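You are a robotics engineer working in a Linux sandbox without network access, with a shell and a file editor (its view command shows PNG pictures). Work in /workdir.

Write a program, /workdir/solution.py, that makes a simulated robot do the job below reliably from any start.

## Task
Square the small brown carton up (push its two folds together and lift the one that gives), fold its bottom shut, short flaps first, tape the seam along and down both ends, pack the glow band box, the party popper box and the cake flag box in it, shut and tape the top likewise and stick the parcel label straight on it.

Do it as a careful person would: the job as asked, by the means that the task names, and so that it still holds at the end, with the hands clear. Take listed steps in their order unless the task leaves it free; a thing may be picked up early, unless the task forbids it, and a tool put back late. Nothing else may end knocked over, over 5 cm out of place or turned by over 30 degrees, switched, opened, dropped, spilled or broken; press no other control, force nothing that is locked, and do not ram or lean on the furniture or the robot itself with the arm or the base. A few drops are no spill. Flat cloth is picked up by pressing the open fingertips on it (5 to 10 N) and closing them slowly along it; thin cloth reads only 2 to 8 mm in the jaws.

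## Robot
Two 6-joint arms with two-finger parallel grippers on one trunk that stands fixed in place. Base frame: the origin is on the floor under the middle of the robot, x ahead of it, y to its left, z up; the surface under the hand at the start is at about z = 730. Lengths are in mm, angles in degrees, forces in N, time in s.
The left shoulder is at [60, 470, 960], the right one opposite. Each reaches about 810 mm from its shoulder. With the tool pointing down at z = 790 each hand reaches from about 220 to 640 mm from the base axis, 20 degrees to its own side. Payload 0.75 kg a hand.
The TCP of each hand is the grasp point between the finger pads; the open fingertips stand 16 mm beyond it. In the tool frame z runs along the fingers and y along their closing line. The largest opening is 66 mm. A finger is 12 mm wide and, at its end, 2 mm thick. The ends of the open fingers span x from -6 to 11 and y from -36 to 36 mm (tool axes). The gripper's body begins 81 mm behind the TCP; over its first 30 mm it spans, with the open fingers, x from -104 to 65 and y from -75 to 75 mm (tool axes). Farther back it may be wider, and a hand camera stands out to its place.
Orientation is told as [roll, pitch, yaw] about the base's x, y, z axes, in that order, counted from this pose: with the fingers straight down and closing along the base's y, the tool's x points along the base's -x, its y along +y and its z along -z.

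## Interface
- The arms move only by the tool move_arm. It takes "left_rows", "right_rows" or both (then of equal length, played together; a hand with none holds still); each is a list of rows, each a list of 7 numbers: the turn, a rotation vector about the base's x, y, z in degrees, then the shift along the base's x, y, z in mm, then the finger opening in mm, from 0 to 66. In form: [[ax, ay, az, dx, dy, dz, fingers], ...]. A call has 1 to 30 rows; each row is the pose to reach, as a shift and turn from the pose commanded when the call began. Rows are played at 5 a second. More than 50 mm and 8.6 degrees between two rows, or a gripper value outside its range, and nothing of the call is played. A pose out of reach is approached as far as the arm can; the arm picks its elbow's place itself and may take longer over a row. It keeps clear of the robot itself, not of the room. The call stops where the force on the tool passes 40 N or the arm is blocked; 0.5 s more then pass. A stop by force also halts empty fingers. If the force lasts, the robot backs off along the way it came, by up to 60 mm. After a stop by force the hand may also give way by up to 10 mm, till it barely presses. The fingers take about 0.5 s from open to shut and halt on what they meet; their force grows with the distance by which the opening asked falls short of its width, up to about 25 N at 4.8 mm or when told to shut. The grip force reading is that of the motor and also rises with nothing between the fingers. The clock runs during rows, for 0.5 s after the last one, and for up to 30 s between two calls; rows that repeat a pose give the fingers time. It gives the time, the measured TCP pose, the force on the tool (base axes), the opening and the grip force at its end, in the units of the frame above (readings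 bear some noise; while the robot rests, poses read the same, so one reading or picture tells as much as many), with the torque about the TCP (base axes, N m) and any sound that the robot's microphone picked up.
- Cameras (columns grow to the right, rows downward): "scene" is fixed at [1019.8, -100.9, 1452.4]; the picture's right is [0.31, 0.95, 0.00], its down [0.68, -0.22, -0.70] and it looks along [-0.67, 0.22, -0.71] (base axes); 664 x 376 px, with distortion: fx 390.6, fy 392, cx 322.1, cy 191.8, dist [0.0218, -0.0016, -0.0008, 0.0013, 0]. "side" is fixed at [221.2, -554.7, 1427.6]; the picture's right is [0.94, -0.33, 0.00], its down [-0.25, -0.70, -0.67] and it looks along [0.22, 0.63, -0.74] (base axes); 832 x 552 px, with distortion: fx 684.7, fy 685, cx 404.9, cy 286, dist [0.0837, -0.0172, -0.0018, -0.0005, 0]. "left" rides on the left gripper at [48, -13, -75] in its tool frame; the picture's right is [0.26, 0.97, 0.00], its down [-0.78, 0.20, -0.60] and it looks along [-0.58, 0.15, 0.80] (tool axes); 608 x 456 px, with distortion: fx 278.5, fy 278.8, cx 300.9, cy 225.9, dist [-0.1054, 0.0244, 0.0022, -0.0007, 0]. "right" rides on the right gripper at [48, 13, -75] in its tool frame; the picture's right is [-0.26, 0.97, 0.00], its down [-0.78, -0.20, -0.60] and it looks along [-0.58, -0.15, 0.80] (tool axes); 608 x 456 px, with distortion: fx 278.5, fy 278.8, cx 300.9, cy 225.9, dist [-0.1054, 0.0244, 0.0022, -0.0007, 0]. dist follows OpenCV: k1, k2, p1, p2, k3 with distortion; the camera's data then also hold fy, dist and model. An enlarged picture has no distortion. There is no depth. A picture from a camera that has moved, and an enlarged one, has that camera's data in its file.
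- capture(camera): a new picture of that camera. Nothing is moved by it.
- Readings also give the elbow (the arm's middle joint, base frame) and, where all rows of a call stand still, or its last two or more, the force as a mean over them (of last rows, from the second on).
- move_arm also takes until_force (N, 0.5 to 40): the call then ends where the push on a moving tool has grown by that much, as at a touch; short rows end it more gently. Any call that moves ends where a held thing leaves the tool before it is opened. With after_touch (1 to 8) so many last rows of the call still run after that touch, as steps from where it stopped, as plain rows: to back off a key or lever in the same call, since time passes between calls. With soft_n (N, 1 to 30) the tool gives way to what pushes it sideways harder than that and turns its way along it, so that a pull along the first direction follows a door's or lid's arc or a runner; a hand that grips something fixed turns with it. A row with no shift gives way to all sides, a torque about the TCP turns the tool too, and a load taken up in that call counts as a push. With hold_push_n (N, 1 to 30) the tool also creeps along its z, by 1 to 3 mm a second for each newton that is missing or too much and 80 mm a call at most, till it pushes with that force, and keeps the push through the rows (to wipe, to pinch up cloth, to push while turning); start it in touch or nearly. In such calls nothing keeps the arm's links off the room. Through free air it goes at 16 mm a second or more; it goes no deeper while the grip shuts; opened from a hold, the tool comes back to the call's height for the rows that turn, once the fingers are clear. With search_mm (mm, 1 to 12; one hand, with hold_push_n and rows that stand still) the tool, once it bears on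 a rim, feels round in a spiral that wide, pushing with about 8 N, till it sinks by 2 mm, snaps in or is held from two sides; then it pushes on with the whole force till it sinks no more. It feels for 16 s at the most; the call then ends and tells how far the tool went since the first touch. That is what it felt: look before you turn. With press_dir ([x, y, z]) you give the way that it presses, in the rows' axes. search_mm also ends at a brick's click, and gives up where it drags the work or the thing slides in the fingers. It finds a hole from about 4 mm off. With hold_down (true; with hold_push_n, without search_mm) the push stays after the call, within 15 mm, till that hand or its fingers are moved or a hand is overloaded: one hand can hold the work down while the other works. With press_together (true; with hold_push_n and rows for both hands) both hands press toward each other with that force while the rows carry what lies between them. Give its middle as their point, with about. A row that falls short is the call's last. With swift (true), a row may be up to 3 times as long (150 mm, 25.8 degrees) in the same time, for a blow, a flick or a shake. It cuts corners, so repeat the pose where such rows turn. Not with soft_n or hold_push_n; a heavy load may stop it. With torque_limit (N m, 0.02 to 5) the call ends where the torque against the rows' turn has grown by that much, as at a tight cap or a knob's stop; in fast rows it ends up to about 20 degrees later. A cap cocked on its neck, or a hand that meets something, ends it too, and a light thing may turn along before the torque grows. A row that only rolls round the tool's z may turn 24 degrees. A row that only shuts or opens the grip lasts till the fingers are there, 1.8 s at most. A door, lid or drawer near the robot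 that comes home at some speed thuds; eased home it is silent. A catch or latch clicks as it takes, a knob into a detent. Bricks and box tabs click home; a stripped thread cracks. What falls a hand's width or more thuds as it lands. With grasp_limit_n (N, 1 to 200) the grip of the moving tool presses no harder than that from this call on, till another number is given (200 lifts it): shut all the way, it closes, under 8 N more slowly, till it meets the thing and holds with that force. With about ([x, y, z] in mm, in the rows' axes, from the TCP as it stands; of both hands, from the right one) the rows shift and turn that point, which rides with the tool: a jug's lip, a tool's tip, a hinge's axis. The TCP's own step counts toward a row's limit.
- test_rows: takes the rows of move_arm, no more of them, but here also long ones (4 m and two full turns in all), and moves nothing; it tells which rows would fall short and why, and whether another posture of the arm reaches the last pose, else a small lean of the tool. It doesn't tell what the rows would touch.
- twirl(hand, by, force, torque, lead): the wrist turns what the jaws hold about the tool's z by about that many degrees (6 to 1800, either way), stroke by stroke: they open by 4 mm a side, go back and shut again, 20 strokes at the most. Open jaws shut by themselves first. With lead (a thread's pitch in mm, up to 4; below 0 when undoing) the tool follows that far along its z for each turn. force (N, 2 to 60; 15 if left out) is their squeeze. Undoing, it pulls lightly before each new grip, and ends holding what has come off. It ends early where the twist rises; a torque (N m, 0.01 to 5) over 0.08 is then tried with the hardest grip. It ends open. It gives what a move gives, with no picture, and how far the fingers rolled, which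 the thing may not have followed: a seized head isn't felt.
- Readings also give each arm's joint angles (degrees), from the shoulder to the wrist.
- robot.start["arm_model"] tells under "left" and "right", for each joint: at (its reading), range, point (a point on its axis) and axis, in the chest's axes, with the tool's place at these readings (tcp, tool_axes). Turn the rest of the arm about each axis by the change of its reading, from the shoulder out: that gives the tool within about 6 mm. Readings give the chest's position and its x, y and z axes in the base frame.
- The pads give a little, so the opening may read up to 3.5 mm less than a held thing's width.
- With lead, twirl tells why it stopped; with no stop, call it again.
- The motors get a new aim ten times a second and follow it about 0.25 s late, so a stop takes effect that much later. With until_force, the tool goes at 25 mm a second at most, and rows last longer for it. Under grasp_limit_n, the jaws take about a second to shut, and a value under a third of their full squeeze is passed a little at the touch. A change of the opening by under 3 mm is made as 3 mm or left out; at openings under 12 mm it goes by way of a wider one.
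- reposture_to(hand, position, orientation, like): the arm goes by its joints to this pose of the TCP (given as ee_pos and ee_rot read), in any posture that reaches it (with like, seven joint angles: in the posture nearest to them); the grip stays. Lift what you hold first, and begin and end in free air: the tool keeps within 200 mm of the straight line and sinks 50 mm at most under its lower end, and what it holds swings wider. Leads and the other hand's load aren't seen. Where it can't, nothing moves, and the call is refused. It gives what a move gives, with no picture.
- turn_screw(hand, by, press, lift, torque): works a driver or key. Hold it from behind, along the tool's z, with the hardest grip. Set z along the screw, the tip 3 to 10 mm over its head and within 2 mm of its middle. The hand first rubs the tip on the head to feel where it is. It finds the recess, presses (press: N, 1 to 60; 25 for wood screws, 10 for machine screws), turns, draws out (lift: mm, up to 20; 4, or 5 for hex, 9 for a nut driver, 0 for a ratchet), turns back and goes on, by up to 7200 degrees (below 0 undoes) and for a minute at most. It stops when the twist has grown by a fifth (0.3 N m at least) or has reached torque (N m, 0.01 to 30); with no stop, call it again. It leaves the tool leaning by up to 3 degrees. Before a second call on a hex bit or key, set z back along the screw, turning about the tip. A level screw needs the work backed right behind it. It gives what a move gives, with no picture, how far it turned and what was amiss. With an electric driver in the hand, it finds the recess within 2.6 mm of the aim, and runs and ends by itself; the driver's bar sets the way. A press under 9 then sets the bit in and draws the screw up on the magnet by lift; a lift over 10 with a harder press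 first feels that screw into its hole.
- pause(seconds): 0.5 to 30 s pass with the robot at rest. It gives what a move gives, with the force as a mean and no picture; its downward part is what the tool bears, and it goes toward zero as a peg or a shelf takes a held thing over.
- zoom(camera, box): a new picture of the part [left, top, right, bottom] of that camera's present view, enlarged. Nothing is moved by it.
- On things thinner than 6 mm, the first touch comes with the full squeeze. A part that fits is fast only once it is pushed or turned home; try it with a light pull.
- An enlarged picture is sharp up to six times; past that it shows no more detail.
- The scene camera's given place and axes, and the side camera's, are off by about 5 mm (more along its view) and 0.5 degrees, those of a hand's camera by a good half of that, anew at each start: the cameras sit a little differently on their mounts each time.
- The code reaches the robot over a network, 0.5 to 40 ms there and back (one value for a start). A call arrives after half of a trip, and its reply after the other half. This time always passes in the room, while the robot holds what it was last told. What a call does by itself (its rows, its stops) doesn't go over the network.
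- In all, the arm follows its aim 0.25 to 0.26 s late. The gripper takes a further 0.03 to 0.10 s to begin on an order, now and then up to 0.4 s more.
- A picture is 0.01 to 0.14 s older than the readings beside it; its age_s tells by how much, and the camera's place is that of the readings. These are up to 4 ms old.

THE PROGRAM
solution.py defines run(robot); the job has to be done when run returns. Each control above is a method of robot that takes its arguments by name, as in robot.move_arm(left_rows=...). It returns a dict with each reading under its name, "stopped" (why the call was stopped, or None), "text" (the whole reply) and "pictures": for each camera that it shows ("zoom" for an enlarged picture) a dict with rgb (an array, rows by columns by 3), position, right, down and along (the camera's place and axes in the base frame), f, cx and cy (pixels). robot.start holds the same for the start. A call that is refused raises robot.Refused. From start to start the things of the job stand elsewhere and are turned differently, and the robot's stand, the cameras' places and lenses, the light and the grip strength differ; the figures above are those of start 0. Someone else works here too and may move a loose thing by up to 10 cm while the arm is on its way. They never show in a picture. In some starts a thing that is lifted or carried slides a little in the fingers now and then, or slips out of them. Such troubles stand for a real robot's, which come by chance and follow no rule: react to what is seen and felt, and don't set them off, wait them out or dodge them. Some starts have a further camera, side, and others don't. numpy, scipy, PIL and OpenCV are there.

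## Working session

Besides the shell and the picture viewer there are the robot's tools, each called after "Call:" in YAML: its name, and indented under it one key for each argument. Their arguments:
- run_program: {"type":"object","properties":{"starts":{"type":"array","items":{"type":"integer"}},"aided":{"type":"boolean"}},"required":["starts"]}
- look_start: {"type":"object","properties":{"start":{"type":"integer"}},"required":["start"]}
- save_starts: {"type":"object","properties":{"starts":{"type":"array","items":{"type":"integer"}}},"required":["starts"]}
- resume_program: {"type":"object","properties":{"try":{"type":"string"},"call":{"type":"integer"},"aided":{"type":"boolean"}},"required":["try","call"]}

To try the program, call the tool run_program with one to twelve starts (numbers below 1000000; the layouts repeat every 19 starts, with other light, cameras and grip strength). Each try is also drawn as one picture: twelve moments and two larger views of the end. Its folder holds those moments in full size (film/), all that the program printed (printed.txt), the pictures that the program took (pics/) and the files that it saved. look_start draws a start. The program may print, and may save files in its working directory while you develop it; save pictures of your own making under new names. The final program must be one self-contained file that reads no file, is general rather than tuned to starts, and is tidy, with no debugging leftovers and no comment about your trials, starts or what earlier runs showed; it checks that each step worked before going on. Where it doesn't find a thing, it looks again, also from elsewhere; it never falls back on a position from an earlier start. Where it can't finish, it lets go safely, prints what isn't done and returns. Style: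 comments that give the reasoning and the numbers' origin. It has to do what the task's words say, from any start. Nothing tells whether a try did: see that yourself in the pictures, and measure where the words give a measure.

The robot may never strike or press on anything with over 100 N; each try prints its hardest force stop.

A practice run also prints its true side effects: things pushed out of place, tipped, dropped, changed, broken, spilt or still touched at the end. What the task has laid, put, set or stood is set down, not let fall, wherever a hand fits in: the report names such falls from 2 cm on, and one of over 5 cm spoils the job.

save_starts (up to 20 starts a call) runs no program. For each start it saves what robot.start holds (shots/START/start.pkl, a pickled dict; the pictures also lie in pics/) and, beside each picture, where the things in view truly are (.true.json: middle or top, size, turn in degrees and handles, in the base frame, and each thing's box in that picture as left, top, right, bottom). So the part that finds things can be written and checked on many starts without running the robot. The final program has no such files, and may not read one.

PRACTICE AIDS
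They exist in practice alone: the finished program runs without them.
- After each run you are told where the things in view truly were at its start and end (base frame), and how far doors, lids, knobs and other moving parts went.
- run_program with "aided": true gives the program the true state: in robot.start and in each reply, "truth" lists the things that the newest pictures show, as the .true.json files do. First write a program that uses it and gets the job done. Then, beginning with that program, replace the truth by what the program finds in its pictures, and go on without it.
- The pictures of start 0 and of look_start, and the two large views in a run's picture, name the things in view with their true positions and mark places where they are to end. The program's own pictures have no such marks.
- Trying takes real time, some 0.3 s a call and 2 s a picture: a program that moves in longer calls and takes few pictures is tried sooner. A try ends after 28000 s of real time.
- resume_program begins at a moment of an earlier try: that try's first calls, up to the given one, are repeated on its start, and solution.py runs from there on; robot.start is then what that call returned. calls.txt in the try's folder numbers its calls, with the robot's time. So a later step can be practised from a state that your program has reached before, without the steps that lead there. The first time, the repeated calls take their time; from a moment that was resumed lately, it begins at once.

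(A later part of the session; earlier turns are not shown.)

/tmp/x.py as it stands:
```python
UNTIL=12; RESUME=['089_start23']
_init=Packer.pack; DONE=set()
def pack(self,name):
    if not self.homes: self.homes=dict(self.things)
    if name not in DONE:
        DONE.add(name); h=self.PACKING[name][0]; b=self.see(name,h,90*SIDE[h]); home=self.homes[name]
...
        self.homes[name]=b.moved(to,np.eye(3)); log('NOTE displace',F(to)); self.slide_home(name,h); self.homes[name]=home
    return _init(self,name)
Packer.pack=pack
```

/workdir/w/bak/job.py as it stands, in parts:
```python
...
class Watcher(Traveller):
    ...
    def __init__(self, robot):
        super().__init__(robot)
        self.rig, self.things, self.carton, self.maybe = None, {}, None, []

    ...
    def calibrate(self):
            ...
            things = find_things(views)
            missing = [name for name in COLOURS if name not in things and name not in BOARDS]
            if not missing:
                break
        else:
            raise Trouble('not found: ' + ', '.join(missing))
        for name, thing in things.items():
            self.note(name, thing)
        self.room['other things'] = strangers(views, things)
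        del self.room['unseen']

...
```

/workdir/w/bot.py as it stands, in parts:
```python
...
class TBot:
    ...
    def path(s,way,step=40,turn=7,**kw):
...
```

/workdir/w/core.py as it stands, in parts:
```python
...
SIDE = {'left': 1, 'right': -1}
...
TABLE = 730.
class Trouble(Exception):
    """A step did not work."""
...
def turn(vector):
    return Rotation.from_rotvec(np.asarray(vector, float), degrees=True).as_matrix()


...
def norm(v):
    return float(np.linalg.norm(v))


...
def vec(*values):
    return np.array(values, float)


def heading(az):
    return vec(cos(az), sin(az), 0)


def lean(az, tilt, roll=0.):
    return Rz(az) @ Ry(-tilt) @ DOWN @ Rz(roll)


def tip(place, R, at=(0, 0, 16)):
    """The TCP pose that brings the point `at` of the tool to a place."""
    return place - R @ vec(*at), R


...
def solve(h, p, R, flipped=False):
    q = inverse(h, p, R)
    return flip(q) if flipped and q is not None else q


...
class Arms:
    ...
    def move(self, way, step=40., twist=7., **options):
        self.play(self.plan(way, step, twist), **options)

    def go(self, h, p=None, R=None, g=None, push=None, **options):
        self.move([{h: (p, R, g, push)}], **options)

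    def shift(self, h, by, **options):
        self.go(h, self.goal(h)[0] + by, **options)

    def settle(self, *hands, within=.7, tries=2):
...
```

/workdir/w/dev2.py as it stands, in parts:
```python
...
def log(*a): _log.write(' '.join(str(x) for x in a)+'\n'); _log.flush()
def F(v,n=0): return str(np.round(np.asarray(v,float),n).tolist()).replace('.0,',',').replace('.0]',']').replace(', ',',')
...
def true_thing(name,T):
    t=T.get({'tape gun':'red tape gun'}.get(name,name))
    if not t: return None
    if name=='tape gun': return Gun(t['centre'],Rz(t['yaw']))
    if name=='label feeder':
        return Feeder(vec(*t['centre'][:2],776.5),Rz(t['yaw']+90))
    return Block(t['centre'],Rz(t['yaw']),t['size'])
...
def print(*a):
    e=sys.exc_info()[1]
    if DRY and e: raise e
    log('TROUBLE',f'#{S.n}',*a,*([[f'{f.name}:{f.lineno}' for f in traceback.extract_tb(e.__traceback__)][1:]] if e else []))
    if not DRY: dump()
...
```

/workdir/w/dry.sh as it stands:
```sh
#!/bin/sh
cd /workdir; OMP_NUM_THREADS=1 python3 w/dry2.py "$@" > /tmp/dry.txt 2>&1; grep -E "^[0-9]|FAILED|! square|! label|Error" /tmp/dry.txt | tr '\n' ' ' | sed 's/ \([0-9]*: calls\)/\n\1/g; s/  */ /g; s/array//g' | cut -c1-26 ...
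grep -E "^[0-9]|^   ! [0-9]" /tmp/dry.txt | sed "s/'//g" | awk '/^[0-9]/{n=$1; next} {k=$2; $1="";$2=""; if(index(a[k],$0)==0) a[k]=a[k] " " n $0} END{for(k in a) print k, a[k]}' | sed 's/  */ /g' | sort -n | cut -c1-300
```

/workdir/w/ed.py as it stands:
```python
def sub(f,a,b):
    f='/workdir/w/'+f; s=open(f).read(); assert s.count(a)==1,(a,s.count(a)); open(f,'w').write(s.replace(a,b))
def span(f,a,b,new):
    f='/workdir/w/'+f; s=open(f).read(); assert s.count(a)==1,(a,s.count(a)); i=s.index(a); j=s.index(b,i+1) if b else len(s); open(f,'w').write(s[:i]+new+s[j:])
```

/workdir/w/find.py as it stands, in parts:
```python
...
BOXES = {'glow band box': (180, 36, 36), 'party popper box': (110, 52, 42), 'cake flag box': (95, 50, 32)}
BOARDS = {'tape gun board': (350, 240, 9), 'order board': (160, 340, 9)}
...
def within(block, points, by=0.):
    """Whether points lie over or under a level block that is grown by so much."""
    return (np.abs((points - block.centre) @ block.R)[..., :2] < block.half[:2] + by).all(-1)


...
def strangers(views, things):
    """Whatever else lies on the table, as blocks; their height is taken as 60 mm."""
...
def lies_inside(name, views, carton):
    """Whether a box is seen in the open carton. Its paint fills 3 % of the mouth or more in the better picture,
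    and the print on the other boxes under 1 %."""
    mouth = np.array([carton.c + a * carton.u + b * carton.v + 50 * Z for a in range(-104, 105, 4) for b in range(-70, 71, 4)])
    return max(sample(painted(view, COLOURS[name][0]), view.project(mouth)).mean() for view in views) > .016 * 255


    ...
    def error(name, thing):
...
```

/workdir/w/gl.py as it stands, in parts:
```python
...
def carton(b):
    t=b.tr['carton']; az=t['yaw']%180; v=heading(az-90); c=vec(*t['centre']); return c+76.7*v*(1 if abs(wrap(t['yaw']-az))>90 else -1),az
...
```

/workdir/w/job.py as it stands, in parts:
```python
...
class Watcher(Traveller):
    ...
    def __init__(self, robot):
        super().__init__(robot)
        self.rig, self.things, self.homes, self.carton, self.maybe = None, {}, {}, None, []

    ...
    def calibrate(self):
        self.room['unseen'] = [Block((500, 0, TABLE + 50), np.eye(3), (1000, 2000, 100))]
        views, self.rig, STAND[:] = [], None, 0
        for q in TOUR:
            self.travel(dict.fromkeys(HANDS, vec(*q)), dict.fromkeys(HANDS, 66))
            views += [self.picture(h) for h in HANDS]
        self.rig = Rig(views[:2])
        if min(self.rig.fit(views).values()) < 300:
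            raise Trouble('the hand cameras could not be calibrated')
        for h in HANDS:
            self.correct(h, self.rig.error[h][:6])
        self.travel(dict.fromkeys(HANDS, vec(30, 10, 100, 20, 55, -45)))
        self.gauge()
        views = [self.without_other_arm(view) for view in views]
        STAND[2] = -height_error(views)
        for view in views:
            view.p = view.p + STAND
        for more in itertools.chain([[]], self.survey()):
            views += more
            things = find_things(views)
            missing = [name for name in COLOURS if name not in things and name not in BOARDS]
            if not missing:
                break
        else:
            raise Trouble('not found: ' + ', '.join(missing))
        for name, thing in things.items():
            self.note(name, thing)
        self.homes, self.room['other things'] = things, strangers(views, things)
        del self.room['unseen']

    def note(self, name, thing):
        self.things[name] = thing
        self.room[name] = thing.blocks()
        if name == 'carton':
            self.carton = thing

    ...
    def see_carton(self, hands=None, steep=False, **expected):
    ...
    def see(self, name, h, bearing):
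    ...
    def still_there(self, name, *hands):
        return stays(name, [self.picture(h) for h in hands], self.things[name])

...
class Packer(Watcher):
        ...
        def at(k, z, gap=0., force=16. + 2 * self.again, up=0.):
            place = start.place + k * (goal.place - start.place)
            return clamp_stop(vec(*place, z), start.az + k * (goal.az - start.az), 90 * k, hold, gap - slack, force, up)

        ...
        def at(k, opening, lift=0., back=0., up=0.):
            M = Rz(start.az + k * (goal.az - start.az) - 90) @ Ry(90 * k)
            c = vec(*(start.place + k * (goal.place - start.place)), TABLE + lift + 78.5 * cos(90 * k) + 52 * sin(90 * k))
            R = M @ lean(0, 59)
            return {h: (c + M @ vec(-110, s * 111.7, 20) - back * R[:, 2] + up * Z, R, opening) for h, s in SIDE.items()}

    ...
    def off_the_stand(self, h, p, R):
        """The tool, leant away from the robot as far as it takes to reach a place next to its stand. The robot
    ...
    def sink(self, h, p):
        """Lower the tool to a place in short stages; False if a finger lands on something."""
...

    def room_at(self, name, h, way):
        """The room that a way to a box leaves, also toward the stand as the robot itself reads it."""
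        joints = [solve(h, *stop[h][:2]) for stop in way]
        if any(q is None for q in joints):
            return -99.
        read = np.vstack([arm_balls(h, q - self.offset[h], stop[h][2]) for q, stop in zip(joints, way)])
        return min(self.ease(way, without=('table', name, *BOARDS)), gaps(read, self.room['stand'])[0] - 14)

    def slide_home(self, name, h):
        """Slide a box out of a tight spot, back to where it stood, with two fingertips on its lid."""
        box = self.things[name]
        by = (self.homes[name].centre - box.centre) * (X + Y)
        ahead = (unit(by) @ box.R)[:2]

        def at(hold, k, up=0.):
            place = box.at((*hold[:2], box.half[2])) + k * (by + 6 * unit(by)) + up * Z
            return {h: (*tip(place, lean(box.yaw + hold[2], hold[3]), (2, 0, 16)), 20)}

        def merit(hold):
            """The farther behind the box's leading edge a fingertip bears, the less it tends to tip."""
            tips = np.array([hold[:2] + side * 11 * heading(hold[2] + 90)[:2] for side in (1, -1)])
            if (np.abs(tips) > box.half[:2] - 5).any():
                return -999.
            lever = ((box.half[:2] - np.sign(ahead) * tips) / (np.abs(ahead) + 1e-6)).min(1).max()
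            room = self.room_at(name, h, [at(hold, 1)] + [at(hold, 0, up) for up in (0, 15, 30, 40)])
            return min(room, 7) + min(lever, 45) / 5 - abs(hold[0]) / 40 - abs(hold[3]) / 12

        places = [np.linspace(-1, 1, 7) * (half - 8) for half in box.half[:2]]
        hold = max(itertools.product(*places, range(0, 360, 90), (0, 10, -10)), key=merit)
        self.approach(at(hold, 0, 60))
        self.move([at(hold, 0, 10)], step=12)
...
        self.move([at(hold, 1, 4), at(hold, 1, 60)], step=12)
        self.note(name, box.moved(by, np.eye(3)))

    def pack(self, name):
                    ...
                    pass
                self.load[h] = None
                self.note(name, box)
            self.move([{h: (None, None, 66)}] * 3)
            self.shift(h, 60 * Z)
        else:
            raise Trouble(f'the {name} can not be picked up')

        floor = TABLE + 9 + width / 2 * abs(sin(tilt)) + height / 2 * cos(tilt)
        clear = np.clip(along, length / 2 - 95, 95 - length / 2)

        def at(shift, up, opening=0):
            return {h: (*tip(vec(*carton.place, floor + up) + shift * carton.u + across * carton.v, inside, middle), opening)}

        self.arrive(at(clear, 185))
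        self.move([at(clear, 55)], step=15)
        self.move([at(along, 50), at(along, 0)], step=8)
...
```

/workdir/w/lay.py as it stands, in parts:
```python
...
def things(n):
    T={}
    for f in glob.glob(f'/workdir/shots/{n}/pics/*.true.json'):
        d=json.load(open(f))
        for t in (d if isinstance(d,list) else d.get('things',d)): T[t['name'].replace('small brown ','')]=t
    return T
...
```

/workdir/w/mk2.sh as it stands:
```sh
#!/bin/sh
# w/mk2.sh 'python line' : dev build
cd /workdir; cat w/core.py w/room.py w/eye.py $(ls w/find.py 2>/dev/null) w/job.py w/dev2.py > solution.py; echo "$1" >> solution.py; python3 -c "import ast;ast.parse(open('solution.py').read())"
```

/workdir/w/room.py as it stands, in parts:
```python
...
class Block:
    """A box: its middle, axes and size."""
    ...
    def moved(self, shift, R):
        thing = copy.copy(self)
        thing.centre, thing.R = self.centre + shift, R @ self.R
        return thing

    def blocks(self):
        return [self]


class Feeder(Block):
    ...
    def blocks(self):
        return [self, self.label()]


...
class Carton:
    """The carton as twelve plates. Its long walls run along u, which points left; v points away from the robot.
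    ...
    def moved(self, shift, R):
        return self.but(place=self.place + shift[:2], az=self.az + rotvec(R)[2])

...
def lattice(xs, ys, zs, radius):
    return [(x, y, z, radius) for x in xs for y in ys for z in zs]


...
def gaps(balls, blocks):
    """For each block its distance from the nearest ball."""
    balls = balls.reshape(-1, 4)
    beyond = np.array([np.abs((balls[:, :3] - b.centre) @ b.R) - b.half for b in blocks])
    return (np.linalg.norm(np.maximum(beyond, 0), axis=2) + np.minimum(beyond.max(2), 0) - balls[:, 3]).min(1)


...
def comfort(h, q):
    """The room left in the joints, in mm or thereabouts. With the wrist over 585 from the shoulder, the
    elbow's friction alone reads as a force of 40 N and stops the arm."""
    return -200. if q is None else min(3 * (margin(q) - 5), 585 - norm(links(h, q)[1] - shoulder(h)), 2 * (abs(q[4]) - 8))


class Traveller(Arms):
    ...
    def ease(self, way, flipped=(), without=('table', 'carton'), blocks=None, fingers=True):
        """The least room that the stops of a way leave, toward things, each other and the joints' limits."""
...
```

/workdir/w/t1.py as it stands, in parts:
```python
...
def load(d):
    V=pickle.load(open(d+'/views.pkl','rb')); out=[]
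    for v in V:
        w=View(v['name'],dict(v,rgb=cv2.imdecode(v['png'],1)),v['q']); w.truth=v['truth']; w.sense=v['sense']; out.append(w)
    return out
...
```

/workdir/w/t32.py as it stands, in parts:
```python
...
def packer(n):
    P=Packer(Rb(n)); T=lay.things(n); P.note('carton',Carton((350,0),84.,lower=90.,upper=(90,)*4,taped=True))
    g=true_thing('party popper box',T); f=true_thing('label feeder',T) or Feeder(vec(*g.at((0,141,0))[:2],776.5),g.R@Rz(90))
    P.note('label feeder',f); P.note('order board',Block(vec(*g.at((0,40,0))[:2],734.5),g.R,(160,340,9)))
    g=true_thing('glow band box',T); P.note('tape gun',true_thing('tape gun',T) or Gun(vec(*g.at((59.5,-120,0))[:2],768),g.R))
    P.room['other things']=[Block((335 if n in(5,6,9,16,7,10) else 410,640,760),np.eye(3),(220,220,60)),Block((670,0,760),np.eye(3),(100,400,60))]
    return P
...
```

```bash
cd /workdir; cat > /tmp/e.py <<'EOF'
import sys; sys.path.insert(0,'/workdir/w')
from ed import sub, span
sub('job.py','''        free = self.error(h)[2]
        for up in range(0, -11, -2):
            self.move([at(hold, 0, up)], step=4)
            if self.error(h)[2] > free + 2.5:
                break
        self.move([at(hold, 1, up)], step=5)
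''','''        up, free, felt = 0., self.error(h)[2], self.last[h + '_contact_force'][2]
        for k in [0] * 4 + list(np.linspace(0, 1, int(norm(by) / 8) + 2)):
            self.move([at(hold, k, up)], step=4)
            up -= np.clip(min(free + 3 - self.error(h)[2], (felt + 16 - self.last[h + '_contact_force'][2]) / 6), -1, 2)
''')
EOF
python3 /tmp/e.py; sed -i "s/UNTIL=13/UNTIL=12/; s/'cake flag box':-14.*}\[name\]/}[name]/; s/26\*unit/30*unit/" /tmp/x.py; cat /tmp/x.py | grep "to="; w/mk2.sh "$(cat /tmp/x.py)"
```

```text
        to={'glow band box':self.things['tape gun'].R@vec(-35,-45,0),'party popper box':30*unit((self.things['cake flag box'].centre-b.centre)*(X+Y)),}[name]
```

Call:
resume_program:
  try: "089_start23"
  call: 429
  aided: true

```text
start 23: the program ran to its end; ended at 1080 s after 86 calls; force stops 0; side effects: none; picture: runs/095_start23/film.png
truly, at the start (base frame, mm): small brown carton middle [342.0, 74.0, 732.0], turned -99.0 degrees; glow band box middle [302.0, -245.0, 757.0], turned -2.0 degrees; small brown carton inside top [298.0, 81.0, 808.0], turned -99.0 degrees; party popper box middle [323.0, 374.0, 760.0], turned -105.0 degrees; cake flag box middle [241.0, 397.0, 755.0], turned -105.0 degrees; parcel label middle [434.0, 344.0, 814.0], turned -105.0 degrees; small brown carton back wall middle [317.0, -74.0, 741.0], turned to 178.0 degrees (shut 90.0, open 0.0); small brown carton back bottom flap middle [230.0, -60.0, 741.0], turned to 0.0 degrees (shut 90.0, open 0.0); small brown carton front bottom flap middle [254.0, 88.0, 732.0], turned to 0.0 degrees (shut 90.0, open 0.0); small brown carton left wall middle [348.0, 108.0, 738.0], turned to 2.0 degrees (shut 90.0, open 0.0); small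 brown carton left bottom flap middle [264.0, 122.0, 738.0], turned to 0.0 degrees (shut 90.0, open 0.0); small brown carton back top flap middle [405.0, -89.0, 741.0], turned to 0.0 degrees (shut 90.0, open 0.0); small brown carton front top flap middle [430.0, 59.0, 732.0], turned to 0.0 degrees (shut 90.0, open 0.0); small brown carton left top flap middle [431.0, 95.0, 738.0], turned to 0.0 degrees (shut 90.0, open 0.0); small brown carton right top flap middle [395.0, -123.0, 734.0], turned to -0.0 degrees (shut 90.0, open 0.0); label feeder middle [459.0, 337.0, 776.0], turned -105.0 degrees
truly, at the end (base frame, mm): small brown carton middle [286.0, 8.0, 782.0], turned 80.0 degrees; glow band box middle [400.0, -7.0, 755.0], turned 80.0 degrees; small brown carton inside top [362.0, -5.0, 738.0], turned 80.0 degrees; party popper box middle [345.0, 55.0, 758.0], turned -98.0 degrees; cake flag box middle [241.0, 397.0, 755.0], turned -105.0 degrees; parcel label middle [434.0, 344.0, 814.0], turned -105.0 degrees; small brown carton right top flap middle [381.0, 109.0, 867.0], turned to -0.3 degrees (shut 90.0, open 0.0); small brown carton left top flap middle [344.0, -112.0, 867.0], turned to 0.2 degrees (shut 90.0, open 0.0); small brown carton front top flap middle [281.0, 9.0, 871.0], turned to -8.4 degrees (shut 90.0, open 0.0); small brown carton back top flap middle [444.0, -12.0, 871.0], turned to -8.2 degrees (shut 90.0, open 0.0); small brown carton right wall middle [381.0, 109.0, 782.0], turned to 87.5 degrees (shut 90.0, open 0.0); small brown carton left wall middle [344.0, -112.0, 782.0], turned to 87.5 degrees (shut 90.0, open 0.0); small brown carton back wall middle [438.0, -11.0, 782.0], turned to 92.5 degrees (shut 90.0, open 0.0); small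 brown carton right bottom flap middle [376.0, 71.0, 736.0], turned to 89.9 degrees (shut 90.0, open 0.0); small brown carton left bottom flap middle [348.0, -74.0, 736.0], turned to 89.9 degrees (shut 90.0, open 0.0); small brown carton front bottom flap middle [324.0, 2.0, 732.0], turned to 90.2 degrees (shut 90.0, open 0.0)
truly, parts that move: small brown carton back wall turns from 90 (shut) to 0 (open) degrees: 178 at the start, 92.5 to 178 on the way, 92.5 at the end; small brown carton back bottom flap turns from 90 (shut) to 0 (open) degrees: 0 at the start, 0 to 90.2 on the way, 90.2 at the end; small brown carton front bottom flap turns from 90 (shut) to 0 (open) degrees: 0 at the start, 0 to 90.2 on the way, 90.2 at the end; small brown carton left wall turns from 90 (shut) to 0 (open) degrees: 2 at the start, 2 to 87.5 on the way, 87.5 at the end; small brown carton left bottom flap turns from 90 (shut) to 0 (open) degrees: 0 at the start, 0 to 89.9 on the way, 89.9 at the end; small brown carton back top flap turns from 90 (shut) to 0 (open) degrees: 0 at the start, -8.2 to 0 on the way, -8.2 at the end; small brown carton front top flap turns from 90 (shut) to 0 (open) degrees: 0 at the start, -8.5 to 0 on the way, -8.4 at the end; small brown carton left top flap turns from 90 (shut) to 0 (open) degrees: 0 at the start, 0 to 0.2 on the way, 0.2 at the end
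```

```bash
cd /workdir; d=$(ls -d runs/* | tail -1); cut -c1-170 $d/log.txt; grep -E "slide_home" $d/trace.txt | cut -c1-120 | head -50
```

```text
resumed /workdir/runs/089_start23/keys.pkl 10 0.13
== 10 packing the glow band box at call 429, 0s 111 MB
#431 jump right
#433 glow band box v1 [301.8,-244.5,757] yaw 179.1 r0.74 | true [302,-244,757] yaw -2.0 
NOTE displace [-37,-44,0]
#452 glow band box v2 [299.6,-246.3,757] yaw -0.8 r0.70 | true [299,-246,757] yaw -1.0 
#472 jump left
#475 carton v7 [359.6,-2.1] az 81.8 sh 90 [0,-10,0,-8] r0.42 | true [363.2,-2.8] az 81.0 sh 92 [-0,-8,0,-8] 
   inside True
== 11 packing the party popper box at call 475, 45s 220 MB
#478 party popper box v8 [316.3,374.1,760] yaw 75.4 r0.82 | true [323,374,760] yaw -105.0 
NOTE displace [-29,8,-0]
#493 party popper box v9 [311.5,375.3,760] yaw 77.7 r0.81 | true [318,376,760] yaw -103.0 
#515 carton v14 [359.4,-0.3] az 81.4 sh 90 [0,-8,0,-8] r0.40 | true [362.1,-2.1] az 80.0 sh 92 [-0,-8,0,-8] 
   inside True
== done at call 515, 89s
#435 slide_home:1975 r p=[299,-241,802] e=[-0.5,3.1,1.1] F=[0,1,4] w=19.8 
#436 slide_home:1978 r p=[299,-242,791] e=[-0.9,2.8,0.3] F=[0,1,6] w=19.8 
#437 slide_home:1978 r p=[299,-242,791] e=[-0.8,2.9,1.8] F=[-1,-0,9] w=20.0 
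#438 slide_home:1978 r p=[299,-241,790] e=[-0.4,3.2,3.1] F=[-1,-0,17] w=20.2 
#439 slide_home:1978 r p=[300,-241,790] e=[-0.3,3.3,3.5] F=[-2,1,17] w=20.2 
#440 slide_home:1978 r p=[300,-241,790] e=[-0.3,3.4,3.9] F=[-2,-1,20] w=20.3 
#441 slide_home:1978 r p=[299,-245,791] e=[3.8,5.8,4.7] F=[6,8,0] w=19.5 
#442 slide_home:1978 r p=[293,-254,791] e=[3.6,2.6,3.9] F=[7,6,-2] w=19.8 
#443 slide_home:1978 r p=[288,-259,791] e=[3.6,3.6,4] F=[7,7,-2] w=20.2 
#444 slide_home:1978 r p=[284,-264,791] e=[4.8,4.6,3.9] F=[7,7,-1] w=20.2 
#445 slide_home:1978 r p=[279,-270,791] e=[4.8,4.2,4.4] F=[6,6,-1] w=20.0 
#446 slide_home:1978 r p=[274,-277,791] e=[4.4,3.5,3.8] F=[5,4,-4] w=19.8 
#447 slide_home:1978 r p=[266,-285,787] e=[1.3,2.1,0.7] F=[5,5,-5] w=19.8 
#448 slide_home:1978 r p=[261,-291,786] e=[1.9,1.9,1.4] F=[6,6,-6] w=19.8 
#449 slide_home:1980 r p=[260,-293,852] e=[0.1,-0.1,0.9] F=[0,1,-7] w=19.8 
#480 slide_home:1975 l p=[337,369,807] e=[0.8,-0.5,0.1] F=[3,-0,4] w=20.3 
#481 slide_home:1978 l p=[337,368,797] e=[0.8,-1.1,-0.2] F=[4,-0,4] w=20.3 
#482 slide_home:1978 l p=[336,368,796] e=[0.7,-1.1,1.2] F=[1,0,14] w=20.3 
#483 slide_home:1978 l p=[337,368,796] e=[0.8,-1,2] F=[1,0,18] w=20.4 
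#484 slide_home:1978 l p=[337,368,796] e=[0.8,-1.2,2.3] F=[-4,2,18] w=20.5 
#485 slide_home:1978 l p=[337,368,796] e=[0.9,-1.2,2.9] F=[-5,1,17] w=20.5 
#486 slide_home:1978 l p=[334,369,797] e=[6.6,-2.6,4.1] F=[11,-4,2] w=20.3 
#487 slide_home:1978 l p=[322,372,797] e=[3.7,-1.5,3.1] F=[10,-3,-2] w=20.4 
#488 slide_home:1978 l p=[314,374,797] e=[3.9,-1.7,3.1] F=[10,-3,-1] w=20.4 
#489 slide_home:1978 l p=[305,376,797] e=[4.2,-2.5,3] F=[10,-3,-2] w=20.3 
#490 slide_home:1980 l p=[301,377,858] e=[-0.4,-1.4,1.2] F=[-1,-0,-7] w=20.3 
```

```bash
cd /workdir; cp w/job.py w/bak/job_095.py; cat > /tmp/e.py <<'EOF'
import sys; sys.path.insert(0,'/workdir/w')
from ed import sub, span
sub('job.py','''        self.homes, self.room['other things'] = things, strangers(views, things)
''','''        self.room['other things'] = strangers(views, things)
''')
sub('job.py','''        self.rig, self.things, self.homes, self.carton, self.maybe = None, {}, {}, None, []''','''        self.rig, self.things, self.carton, self.maybe = None, {}, None, []''')
span('job.py','    def room_at(self, name','        floor = TABLE + 9 + width / 2','''    def push_box(self, name, h, far):
        """Push a box so far along its own x, with the shut fingers on its end."""
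        box = self.things[name]
        ahead = np.sign(far) * box.R[:, 0]

        def way(how):
            roll, tilt, aside = how
            R = turn(np.cross(ahead, Z) * tilt) @ lean(box.yaw + roll, 0)
            end = box.centre - (box.half[0] + 2) * ahead + aside * box.R[:, 1]
            return [{h: (*tip(end + gone * ahead - back * R[:, 2], R), 0)} for gone, back in
                    ((-12, 65), (-12, 30), (-12, 0), (abs(far), 0), (abs(far) - 8, 0), (abs(far) - 8, 30), (abs(far) - 8, 65))]

        stops = way(max(itertools.product((90, 270, 0, 180), (20, 35, 50), (0, 5, -5)),
                        key=lambda how: min(self.ease(way(how), without=('table', name)), 8) - abs(how[2]) / 2))
        self.approach(stops[0])
        self.move(stops[1:], step=8)
        self.note(name, box.moved(far * box.R[:, 0], np.eye(3)))

    def pick_box(self, name, h, pitch, ahead, roll):
        """Take a box across its width. Returns the place of its middle in the tool's axes."""
        length, width, height = BOXES[name]
        opening, others = min(66, width + 20), self.blocks('table', name, *BOARDS)
        boards = [self.things[board] for board in BOARDS if board in self.things]
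        hull = np.array(lattice(np.linspace(-1, 1, 13) * (length / 2 - 6), (6 - width / 2, width / 2 - 6), (-6, 3, 12), 6), float)

        def facing(box):
            options = [(solve(h, box.centre + 20 * Z, lean(az, pitch)), az) for az in (box.yaw, box.yaw + 180)]
            return min(options, key=lambda o: 999 if comfort(h, o[0]) < 0 else abs(o[0][5] - roll))[1]

        def grasp(box):
            p = box.centre + (height / 2 - 1) * Z - ahead * heading(facing(box))
            return p, self.off_the_stand(h, p, lean(facing(box), pitch))

        def clear(*shifts):
            return gaps(np.array([moved(hull, box.centre + by, box.R) for by in shifts]), others).min() > -3

        def room(far):
            there = box.moved(far * box.R[:, 0], np.eye(3))
            if far and (not clear(there.centre - box.centre) or
                        any(within(board, box.centre) and not within(board, there.centre, -12) for board in boards)):
                return -99
            p, R = grasp(there)
            return min(self.ease([{h: (p + up * Z, R, opening)} for up in (0, 15, 30, 45)], blocks=others), 7) - abs(far) / 15

        def put_back():
            self.approach({h: (p + aside + 60 * Z, R, 0)})
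            self.move([{h: (p + aside,)}] + [{h: (None, None, 66)}] * 3 + [{h: (p + aside + 60 * Z,)}], step=8)
            self.load[h] = None
            self.note(name, box.moved(aside, np.eye(3)))

        self.put_back[h] = put_back
        for _ in range(4):
            box = self.see(name, h, facing(self.things[name]) + 180)
            far = 0 if room(0) > 1 else max((0, *range(-90, -19, 10), *range(20, 91, 10)), key=room)
            if far:
                self.push_box(name, h, far)
                continue
            p, R = grasp(box)
            self.approach({h: (p + 50 * Z, R, 66)})
            self.go(h, p + 30 * Z, g=opening)
            self.settle(h)
            if not self.still_there(name, h) or not self.sink(h, p):
                self.go(h, p + 70 * Z)
                continue
            self.go(h, g=0, grasp_limit_n=12)
            self.go(h)
            if abs(self.width(h) - width) < 6:
                level = lean(facing(box), pitch)
                middle = (box.centre - p) @ level
                spine = np.array(lattice(np.linspace(-1, 1, 7) * (length / 2 - 20), [0], [0], 27), float)
                self.load[h], self.room[name] = moved(spine, middle, level.T @ box.R), []
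                aside = max((by * box.R[:, 1] for by in (0, 35, -35)), key=lambda by: clear(*(by + up * Z for up in (12, 36, 60))))
                try:
                    self.move([{h: (p + by,)} for by in (12 * Z, 12 * Z + aside, 170 * Z + aside)], step=20)
                    if self.width(h) > width - 8:
                        return middle
                except Dropped:
                    pass
                self.load[h] = None
                self.note(name, box)
            self.move([{h: (None, None, 66)}] * 3)
            self.shift(h, 60 * Z)
        raise Trouble(f'the {name} can not be picked up')

    def pack(self, name):
        h, along, across, tilt, pitch, ahead = self.PACKING[name]
        (length, width, height), carton = BOXES[name], self.carton
        inside = turn(-tilt * carton.u) @ lean(carton.az + 90 + 90 * SIDE[h], pitch)
        if not self.room[name] and lies_inside(name, self.see_carton(steep=True), self.carton):
            return
        middle = self.pick_box(name, h, pitch, ahead, solve(h, carton.c + along * carton.u + 100 * Z, inside)[5])
''')
EOF
python3 /tmp/e.py; cat > w/t41.py <<'EOF'
"""offline: decisions of pick_box for displaced boxes"""
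exec(open('w/t32.py').read().split("if __name__")[0])
class Got(Exception): pass
rng=np.random.default_rng(1); res={}
for n in range(19):
    P=packer(n); T=lay.things(n); P.note('carton',Carton((360,0),85.,lower=90.,upper=(0,-8,0,-8)))
    g=true_thing('glow band box',T); P.note('tape gun board',Block(vec(*g.at((60.5,-90,0))[:2],734.5),g.R,(350,240,9)))
    for name in BOXES: P.note(name,true_thing(name,T))
    for name in BOXES:
        home=P.things[name]; h,along,across,tilt,pitch,ahead=P.PACKING[name]; c=P.carton
        roll=solve(h,c.c+along*c.u+100*Z,turn(-tilt*c.u)@lean(c.az+90+90*SIDE[h],pitch))[5]
        for by in [0*Z]+[rng.choice([30,30,60,90])*heading(rng.uniform(0,360)) for _ in range(10)]:
            box=home.moved(by,np.eye(3)); rim=moved(np.array(lattice(np.linspace(-1,1,15)*box.half[0],np.linspace(-1,1,5)*box.half[1],[10],0),float),box.centre,box.R)
            if gaps(rim,P.blocks('table',name,*BOARDS)).min()<3 or not any(within(P.things[b],box.centre,-10) for b in BOARDS): continue
            P.note(name,box); log=[]
            P.see=lambda nm,*a:P.things[nm]
            def approach(stop):
                if stop[h][2]: 
                    p,R,_=stop[h]; log.append(('grasp',round(P.ease([{h:(p+(up-50)*Z,R,min(66,BOXES[name][1]+20))} for up in(0,15,30,45)],without=('table',name,*BOARDS))))); raise Got
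            def move(stops,**k): log.append(('push',round(norm(stops[2][h][0]-stops[1][h][0])-12),round(P.ease(stops,without=('table',name)))))
            P.approach,P.move=approach,move
            try: P.pick_box(name,h,pitch,ahead,roll)
            except Got: pass
            except Trouble as e: log.append(('fail',-99))
            bad=min(l[-1] for l in log); k=(name[:5],'home' if not by.any() else 'push' if len(log)>1 else 'plain',bad>=0); res[k]=res.get(k,0)+1
            if bad<0 or len(log)>2 or not by.any() and len(log)>1: print(n,name[:5],F(by@home.R),log)
        P.note(name,home); P.room[name]=[]
print(sorted(res.items()))
EOF
time OMP_NUM_THREADS=1 python3 w/t41.py
```

```text
1 glow  [49,-35,0] [('push', 30, -200), ('grasp', 13)]
3 party [-48,35,0] [('grasp', -8)]
6 party [49,35,0] [('grasp', -8)]
8 party [-35,48,0] [('push', 90, 1), ('grasp', -2)]
9 party [51,31,0] [('push', 90, 8), ('push', 20, 8), ('grasp', 5)]
10 cake  [-16,-25,0] [('push', 80, -4), ('grasp', -6)]
12 party [-40,44,0] [('grasp', -12)]
12 party [-50,33,0] [('grasp', -8)]
14 party [-49,35,0] [('grasp', -8)]
16 cake  [-55,-25,0] [('push', 40, -200), ('grasp', 14)]
18 glow  [89,-16,0] [('push', 70, -200), ('grasp', 14)]
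18 party [-50,33,0] [('grasp', -8)]
[(('cake ', 'home', True), 19), (('cake ', 'plain', True), 141), (('cake ', 'push', False), 2), (('glow ', 'home', True), 19), (('glow ', 'plain', True), 88), (('glow ', 'push', False), 2), (('glow ', 'push', True), 9), (('party', 'home', True), 19), (('party', 'plain', False), 6), (('party', 'plain', True), 45), (('party', 'push', False), 1), (('party', 'push', True), 81)]
real	0m13.611s
user	0m13.357s
sys	0m0.110s
```

```bash
cd /workdir; cat > /tmp/e.py <<'EOF'
import sys; sys.path.insert(0,'/workdir/w')
from ed import sub, span
span('job.py','    def push_box(self','    def pick_box','''    def pushing(self, name, h, far):
        """The room and the way for pushing a box so far along its own x, with the shut fingers on its end."""
        box = self.things[name]
        ahead = np.sign(far) * box.R[:, 0]

        def way(roll, tilt, aside):
            R = turn(np.cross(ahead, Z) * tilt) @ lean(box.yaw + roll, 0)
            end = box.centre - (box.half[0] + 2) * ahead + aside * box.R[:, 1]
            stops = [{h: (*tip(end + gone * ahead - back * R[:, 2], R), 0)} for gone, back in
                     ((-12, 65), (-12, 30), (-12, 0), (abs(far), 0), (abs(far) - 8, 0), (abs(far) - 8, 30), (abs(far) - 8, 65))]
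            return min(self.ease(stops, without=('table', name)), 8) - abs(aside) / 2, stops

        return max(itertools.starmap(way, itertools.product((90, 270, 0, 180), (20, 0, 35, 50), (0, 5, -5))), key=lambda option: option[0])

''')
sub('job.py','''            return min(self.ease([{h: (p + up * Z, R, opening)} for up in (0, 15, 30, 45)], blocks=others), 7) - abs(far) / 15
''','''            return min(self.ease([{h: (p + up * Z, R, opening)} for up in (0, 15, 30, 45)], blocks=others),
                       self.pushing(name, h, far)[0] + 2 if far else 7, 7) - abs(far) / 20
''')
sub('job.py','''max((0, *range(-90, -19, 10), *range(20, 91, 10)), key=room)
            if far:
                self.push_box(name, h, far)
''','''max((0, *range(-125, -19, 15), *range(20, 126, 15)), key=room)
            if far:
                stops = self.pushing(name, h, far)[1]
                self.approach(stops[0])
                self.move(stops[1:], step=8)
                self.note(name, box.moved(far * box.R[:, 0], np.eye(3)))
''')
EOF
python3 /tmp/e.py; time OMP_NUM_THREADS=1 python3 w/t41.py; echo "UNTIL=12; RESUME=['091_start28']" > /tmp/x.py; w/mk2.sh "$(cat /tmp/x.py)"
```

```text
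10 party [37,47,0] [('push', 20, -1), ('grasp', 0)]
10 cake  [-16,-25,0] [('push', 80, 6), ('grasp', -6)]
12 party [-40,44,0] [('push', 95, 3), ('grasp', -2)]
13 party [35,48,0] [('push', 20, -2), ('grasp', -1)]
16 party [-35,49,0] [('push', 20, 1), ('grasp', -2)]
[(('cake ', 'home', True), 19), (('cake ', 'plain', True), 141), (('cake ', 'push', False), 1), (('cake ', 'push', True), 1), (('glow ', 'home', True), 19), (('glow ', 'plain', True), 88), (('glow ', 'push', True), 11), (('party', 'home', True), 19), (('party', 'plain', True), 44), (('party', 'push', False), 4), (('party', 'push', True), 85)]
real	1m58.774s
user	1m58.127s
sys	0m0.075s
```

Call:
resume_program:
  try: "091_start28"
  call: 379
  aided: true

```text
start 28: the program ran to its end; ended at 801 s after 39 calls; force stops 0; side effects: none; picture: runs/096_start28/film.png
truly, at the start (base frame, mm): small brown carton middle [394.0, 90.0, 732.0], turned -87.0 degrees; glow band box middle [338.0, -221.0, 757.0], turned 3.0 degrees; small brown carton inside top [349.0, 88.0, 808.0], turned -87.0 degrees; party popper box middle [470.0, 355.0, 760.0], turned 80.0 degrees; cake flag box middle [554.0, 340.0, 755.0], turned 80.0 degrees; parcel label middle [357.0, 375.0, 814.0], turned 80.0 degrees; small brown carton back wall middle [400.0, -59.0, 741.0], turned to 178.0 degrees (shut 90.0, open 0.0); small brown carton back bottom flap middle [312.0, -63.0, 741.0], turned to 0.0 degrees (shut 90.0, open 0.0); small brown carton front bottom flap middle [305.0, 86.0, 732.0], turned to 0.0 degrees (shut 90.0, open 0.0); small brown carton back top flap middle [489.0, -55.0, 741.0], turned to 0.0 degrees (shut 90.0, open 0.0); small brown carton left bottom flap middle [307.0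, 122.0, 738.0], turned to 0.0 degrees (shut 90.0, open 0.0); small brown carton left wall middle [392.0, 126.0, 738.0], turned to 2.0 degrees (shut 90.0, open 0.0); label feeder middle [331.0, 379.0, 776.0], turned 80.0 degrees; small brown carton front top flap middle [482.0, 94.0, 732.0], turned to 0.0 degrees (shut 90.0, open 0.0); small brown carton left top flap middle [477.0, 129.0, 738.0], turned to 0.0 degrees (shut 90.0, open 0.0); order board middle [430.0, 362.0, 734.0], turned 80.0 degrees
truly, at the end (base frame, mm): small brown carton middle [284.0, 9.0, 782.0], turned 83.0 degrees; glow band box middle [399.0, -1.0, 755.0], turned 79.0 degrees; small brown carton inside top [361.0, 0.0, 738.0], turned 83.0 degrees; party popper box middle [342.0, 58.0, 758.0], turned 85.0 degrees; cake flag box middle [554.0, 340.0, 755.0], turned 80.0 degrees; parcel label middle [357.0, 375.0, 814.0], turned 80.0 degrees; small brown carton left top flap middle [348.0, -109.0, 867.0], turned to -1.3 degrees (shut 90.0, open 0.0); small brown carton right top flap middle [374.0, 115.0, 867.0], turned to -1.2 degrees (shut 90.0, open 0.0); small brown carton front top flap middle [280.0, 9.0, 871.0], turned to -7.1 degrees (shut 90.0, open 0.0); small brown carton back top flap middle [443.0, -3.0, 871.0], turned to -7.4 degrees (shut 90.0, open 0.0); small brown carton left wall middle [348.0, -108.0, 782.0], turned to 87.5 degrees (shut 90.0, open 0.0); small brown carton right wall middle [374.0, 114.0, 782.0], turned to 87.5 degrees (shut 90.0, open 0.0); small brown carton back wall middle [438.0, -3.0, 782.0], turned to 92.5 degrees (shut 90.0, open 0.0); small brown carton left bottom flap middle [351.0, -70.0, 736.0], turned to 89.9 degrees (shut 90.0, open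 0.0); red tape gun middle [406.0, -336.0, 768.0], turned 4.0 degrees; small brown carton right bottom flap middle [371.0, 76.0, 736.0], turned to 89.9 degrees (shut 90.0, open 0.0)
truly, parts that move: small brown carton back wall turns from 90 (shut) to 0 (open) degrees: 178 at the start, 92.5 to 178 on the way, 92.5 at the end; small brown carton back bottom flap turns from 90 (shut) to 0 (open) degrees: 0 at the start, 0 to 90.1 on the way, 90.1 at the end; small brown carton front bottom flap turns from 90 (shut) to 0 (open) degrees: 0 at the start, 0 to 90.2 on the way, 90.2 at the end; small brown carton back top flap turns from 90 (shut) to 0 (open) degrees: 0 at the start, -7.4 to 0 on the way, -7.4 at the end; small brown carton left bottom flap turns from 90 (shut) to 0 (open) degrees: 0 at the start, 0 to 89.9 on the way, 89.9 at the end; small brown carton left wall turns from 90 (shut) to 0 (open) degrees: 2 at the start, 2 to 87.5 on the way, 87.5 at the end; small brown carton front top flap turns from 90 (shut) to 0 (open) degrees: 0 at the start, -7.2 to 0 on the way, -7.1 at the end; small brown carton left top flap turns from 90 (shut) to 0 (open) degrees: 0 at the start, -1.3 to 0 on the way, -1.3 at the end
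```

```bash
cd /workdir; d=$(ls -d runs/* | tail -1); cut -c1-170 $d/log.txt; grep -E "pick_box|sink" $d/trace.txt | cut -c1-120 | head -30
```

```text
resumed /workdir/runs/091_start28/keys.pkl 11 0.0
== 11 packing the party popper box at call 379, 0s 106 MB
#382 party popper box v1 [472.9,347.2,760] yaw 79.6 r0.77 | true [470,355,760] yaw 80.0 
#383   moved party popper box [470.0, 355.0, 760.0] [440.0, 361.0, 760.0] 80.0
#387 stays party popper box False true off 36 r0.11
#391 party popper box v3 [443.3,354,760] yaw 79.2 r0.75 | true [440,361,760] yaw 80.0 
#393   moved party popper box [440.0, 361.0, 760.0] [428.0, 291.0, 760.0] 80.0
#396 party popper box v4 [430.3,284.3,760] yaw 79.9 r0.67 | true [428,291,760] yaw 80.0 
#418 carton v9 [360.4,-1.2] az 83.1 sh 90 [-2,-5,0,-7] r0.40 | true [360.5,2.9] az 83.0 sh 92 [-1,-7,-1,-7] 2s
   inside True
== done at call 418, 71s
#384 pick_box:2004 l p=[470,320,813] e=[1.9,0.5,3.4] F=[1,-1,4] w=65.8 
#388 pick_box:2007 l p=[466,322,850] e=[-2.1,2.5,-0.3] F=[0,0,-5] w=65.8 
#393 pick_box:1999 l p=[443,354,839] e=[-0.7,0.1,-2.1] F=[0,-0,-6] w=0.0 
#398 pick_box:2004 l p=[427,257,812] e=[1.7,-0.1,1.6] F=[2,-0,3] w=66.0 
#402 sink:1940 l p=[426,256,794] e=[0.8,-1,2.3] F=[2,-0,4] w=66.0 
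#403 sink:1940 l p=[427,256,788] e=[1.2,-1.1,1.9] F=[1,-0,4] w=66.0 
#404 sink:1940 l p=[427,256,782] e=[1.4,-0.9,1.9] F=[2,-0,4] w=66.0 
#405 pick_box:2009 l p=[426,256,780] e=[0.7,-0.4,0.3] F=[1,0,6] w=51.0 
#406 pick_box:2010 l p=[426,256,780] e=[0.7,-0.5,0.3] F=[1,0,5] w=51.0 
#407 pick_box:2018 l p=[422,258,949] e=[-3,1.2,-1.4] F=[1,-1,-6] w=51.0 
```

```bash
cd /workdir; cat > /tmp/e.py <<'EOF'
import sys; sys.path.insert(0,'/workdir/w')
from ed import sub, span
sub('job.py','(box.half[0] + 2) * ahead','(box.half[0] + 7) * ahead')
sub('job.py','((-12, 65), (-12, 30), (-12, 0), (abs','((-9, 65), (-9, 30), (-9, 0), (abs')
EOF
python3 /tmp/e.py; w/mk2.sh pass; w/dry.sh 0 9 15 | head -8
```

```text
0: calls 584 pics 153 robot 1030s cpu 9s ! square [372,40] az 84.0 sh 2 120 20 ! label (0, 90) ['left'] [350,0] az 84.0 sh (15, np.float64(264.0))
9: calls 592 pics 157 robot 1040s cpu 11s ! square [388,50] az 72.0 sh 2 100 12 ! label (70, -90) [] [365,-15] az 47.0 (15, 227) ! label (70, -90) [] [365,-15] az 47.0 (15, np.float64(227.0))
15: calls 577 pics 153 robot 982s cpu 9s ! square [364,50] az 105.0 sh 2 140 13 ! label (0, 90) ['left'] [350,0] az 84.0 sh (15, np.float64(264.0)) 

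1:pinch_folds:1556 9: {r glow band box: 7} 9: {r glow band box: 6} 15: {r tape gun board: 6}
1:pinch_folds:1564 9: {r glow band box: 8}
1:push_open:1591 9: {l order board: 2}
1:push_open:1594 9: {l party popper box: 5, l order board: 0}
```

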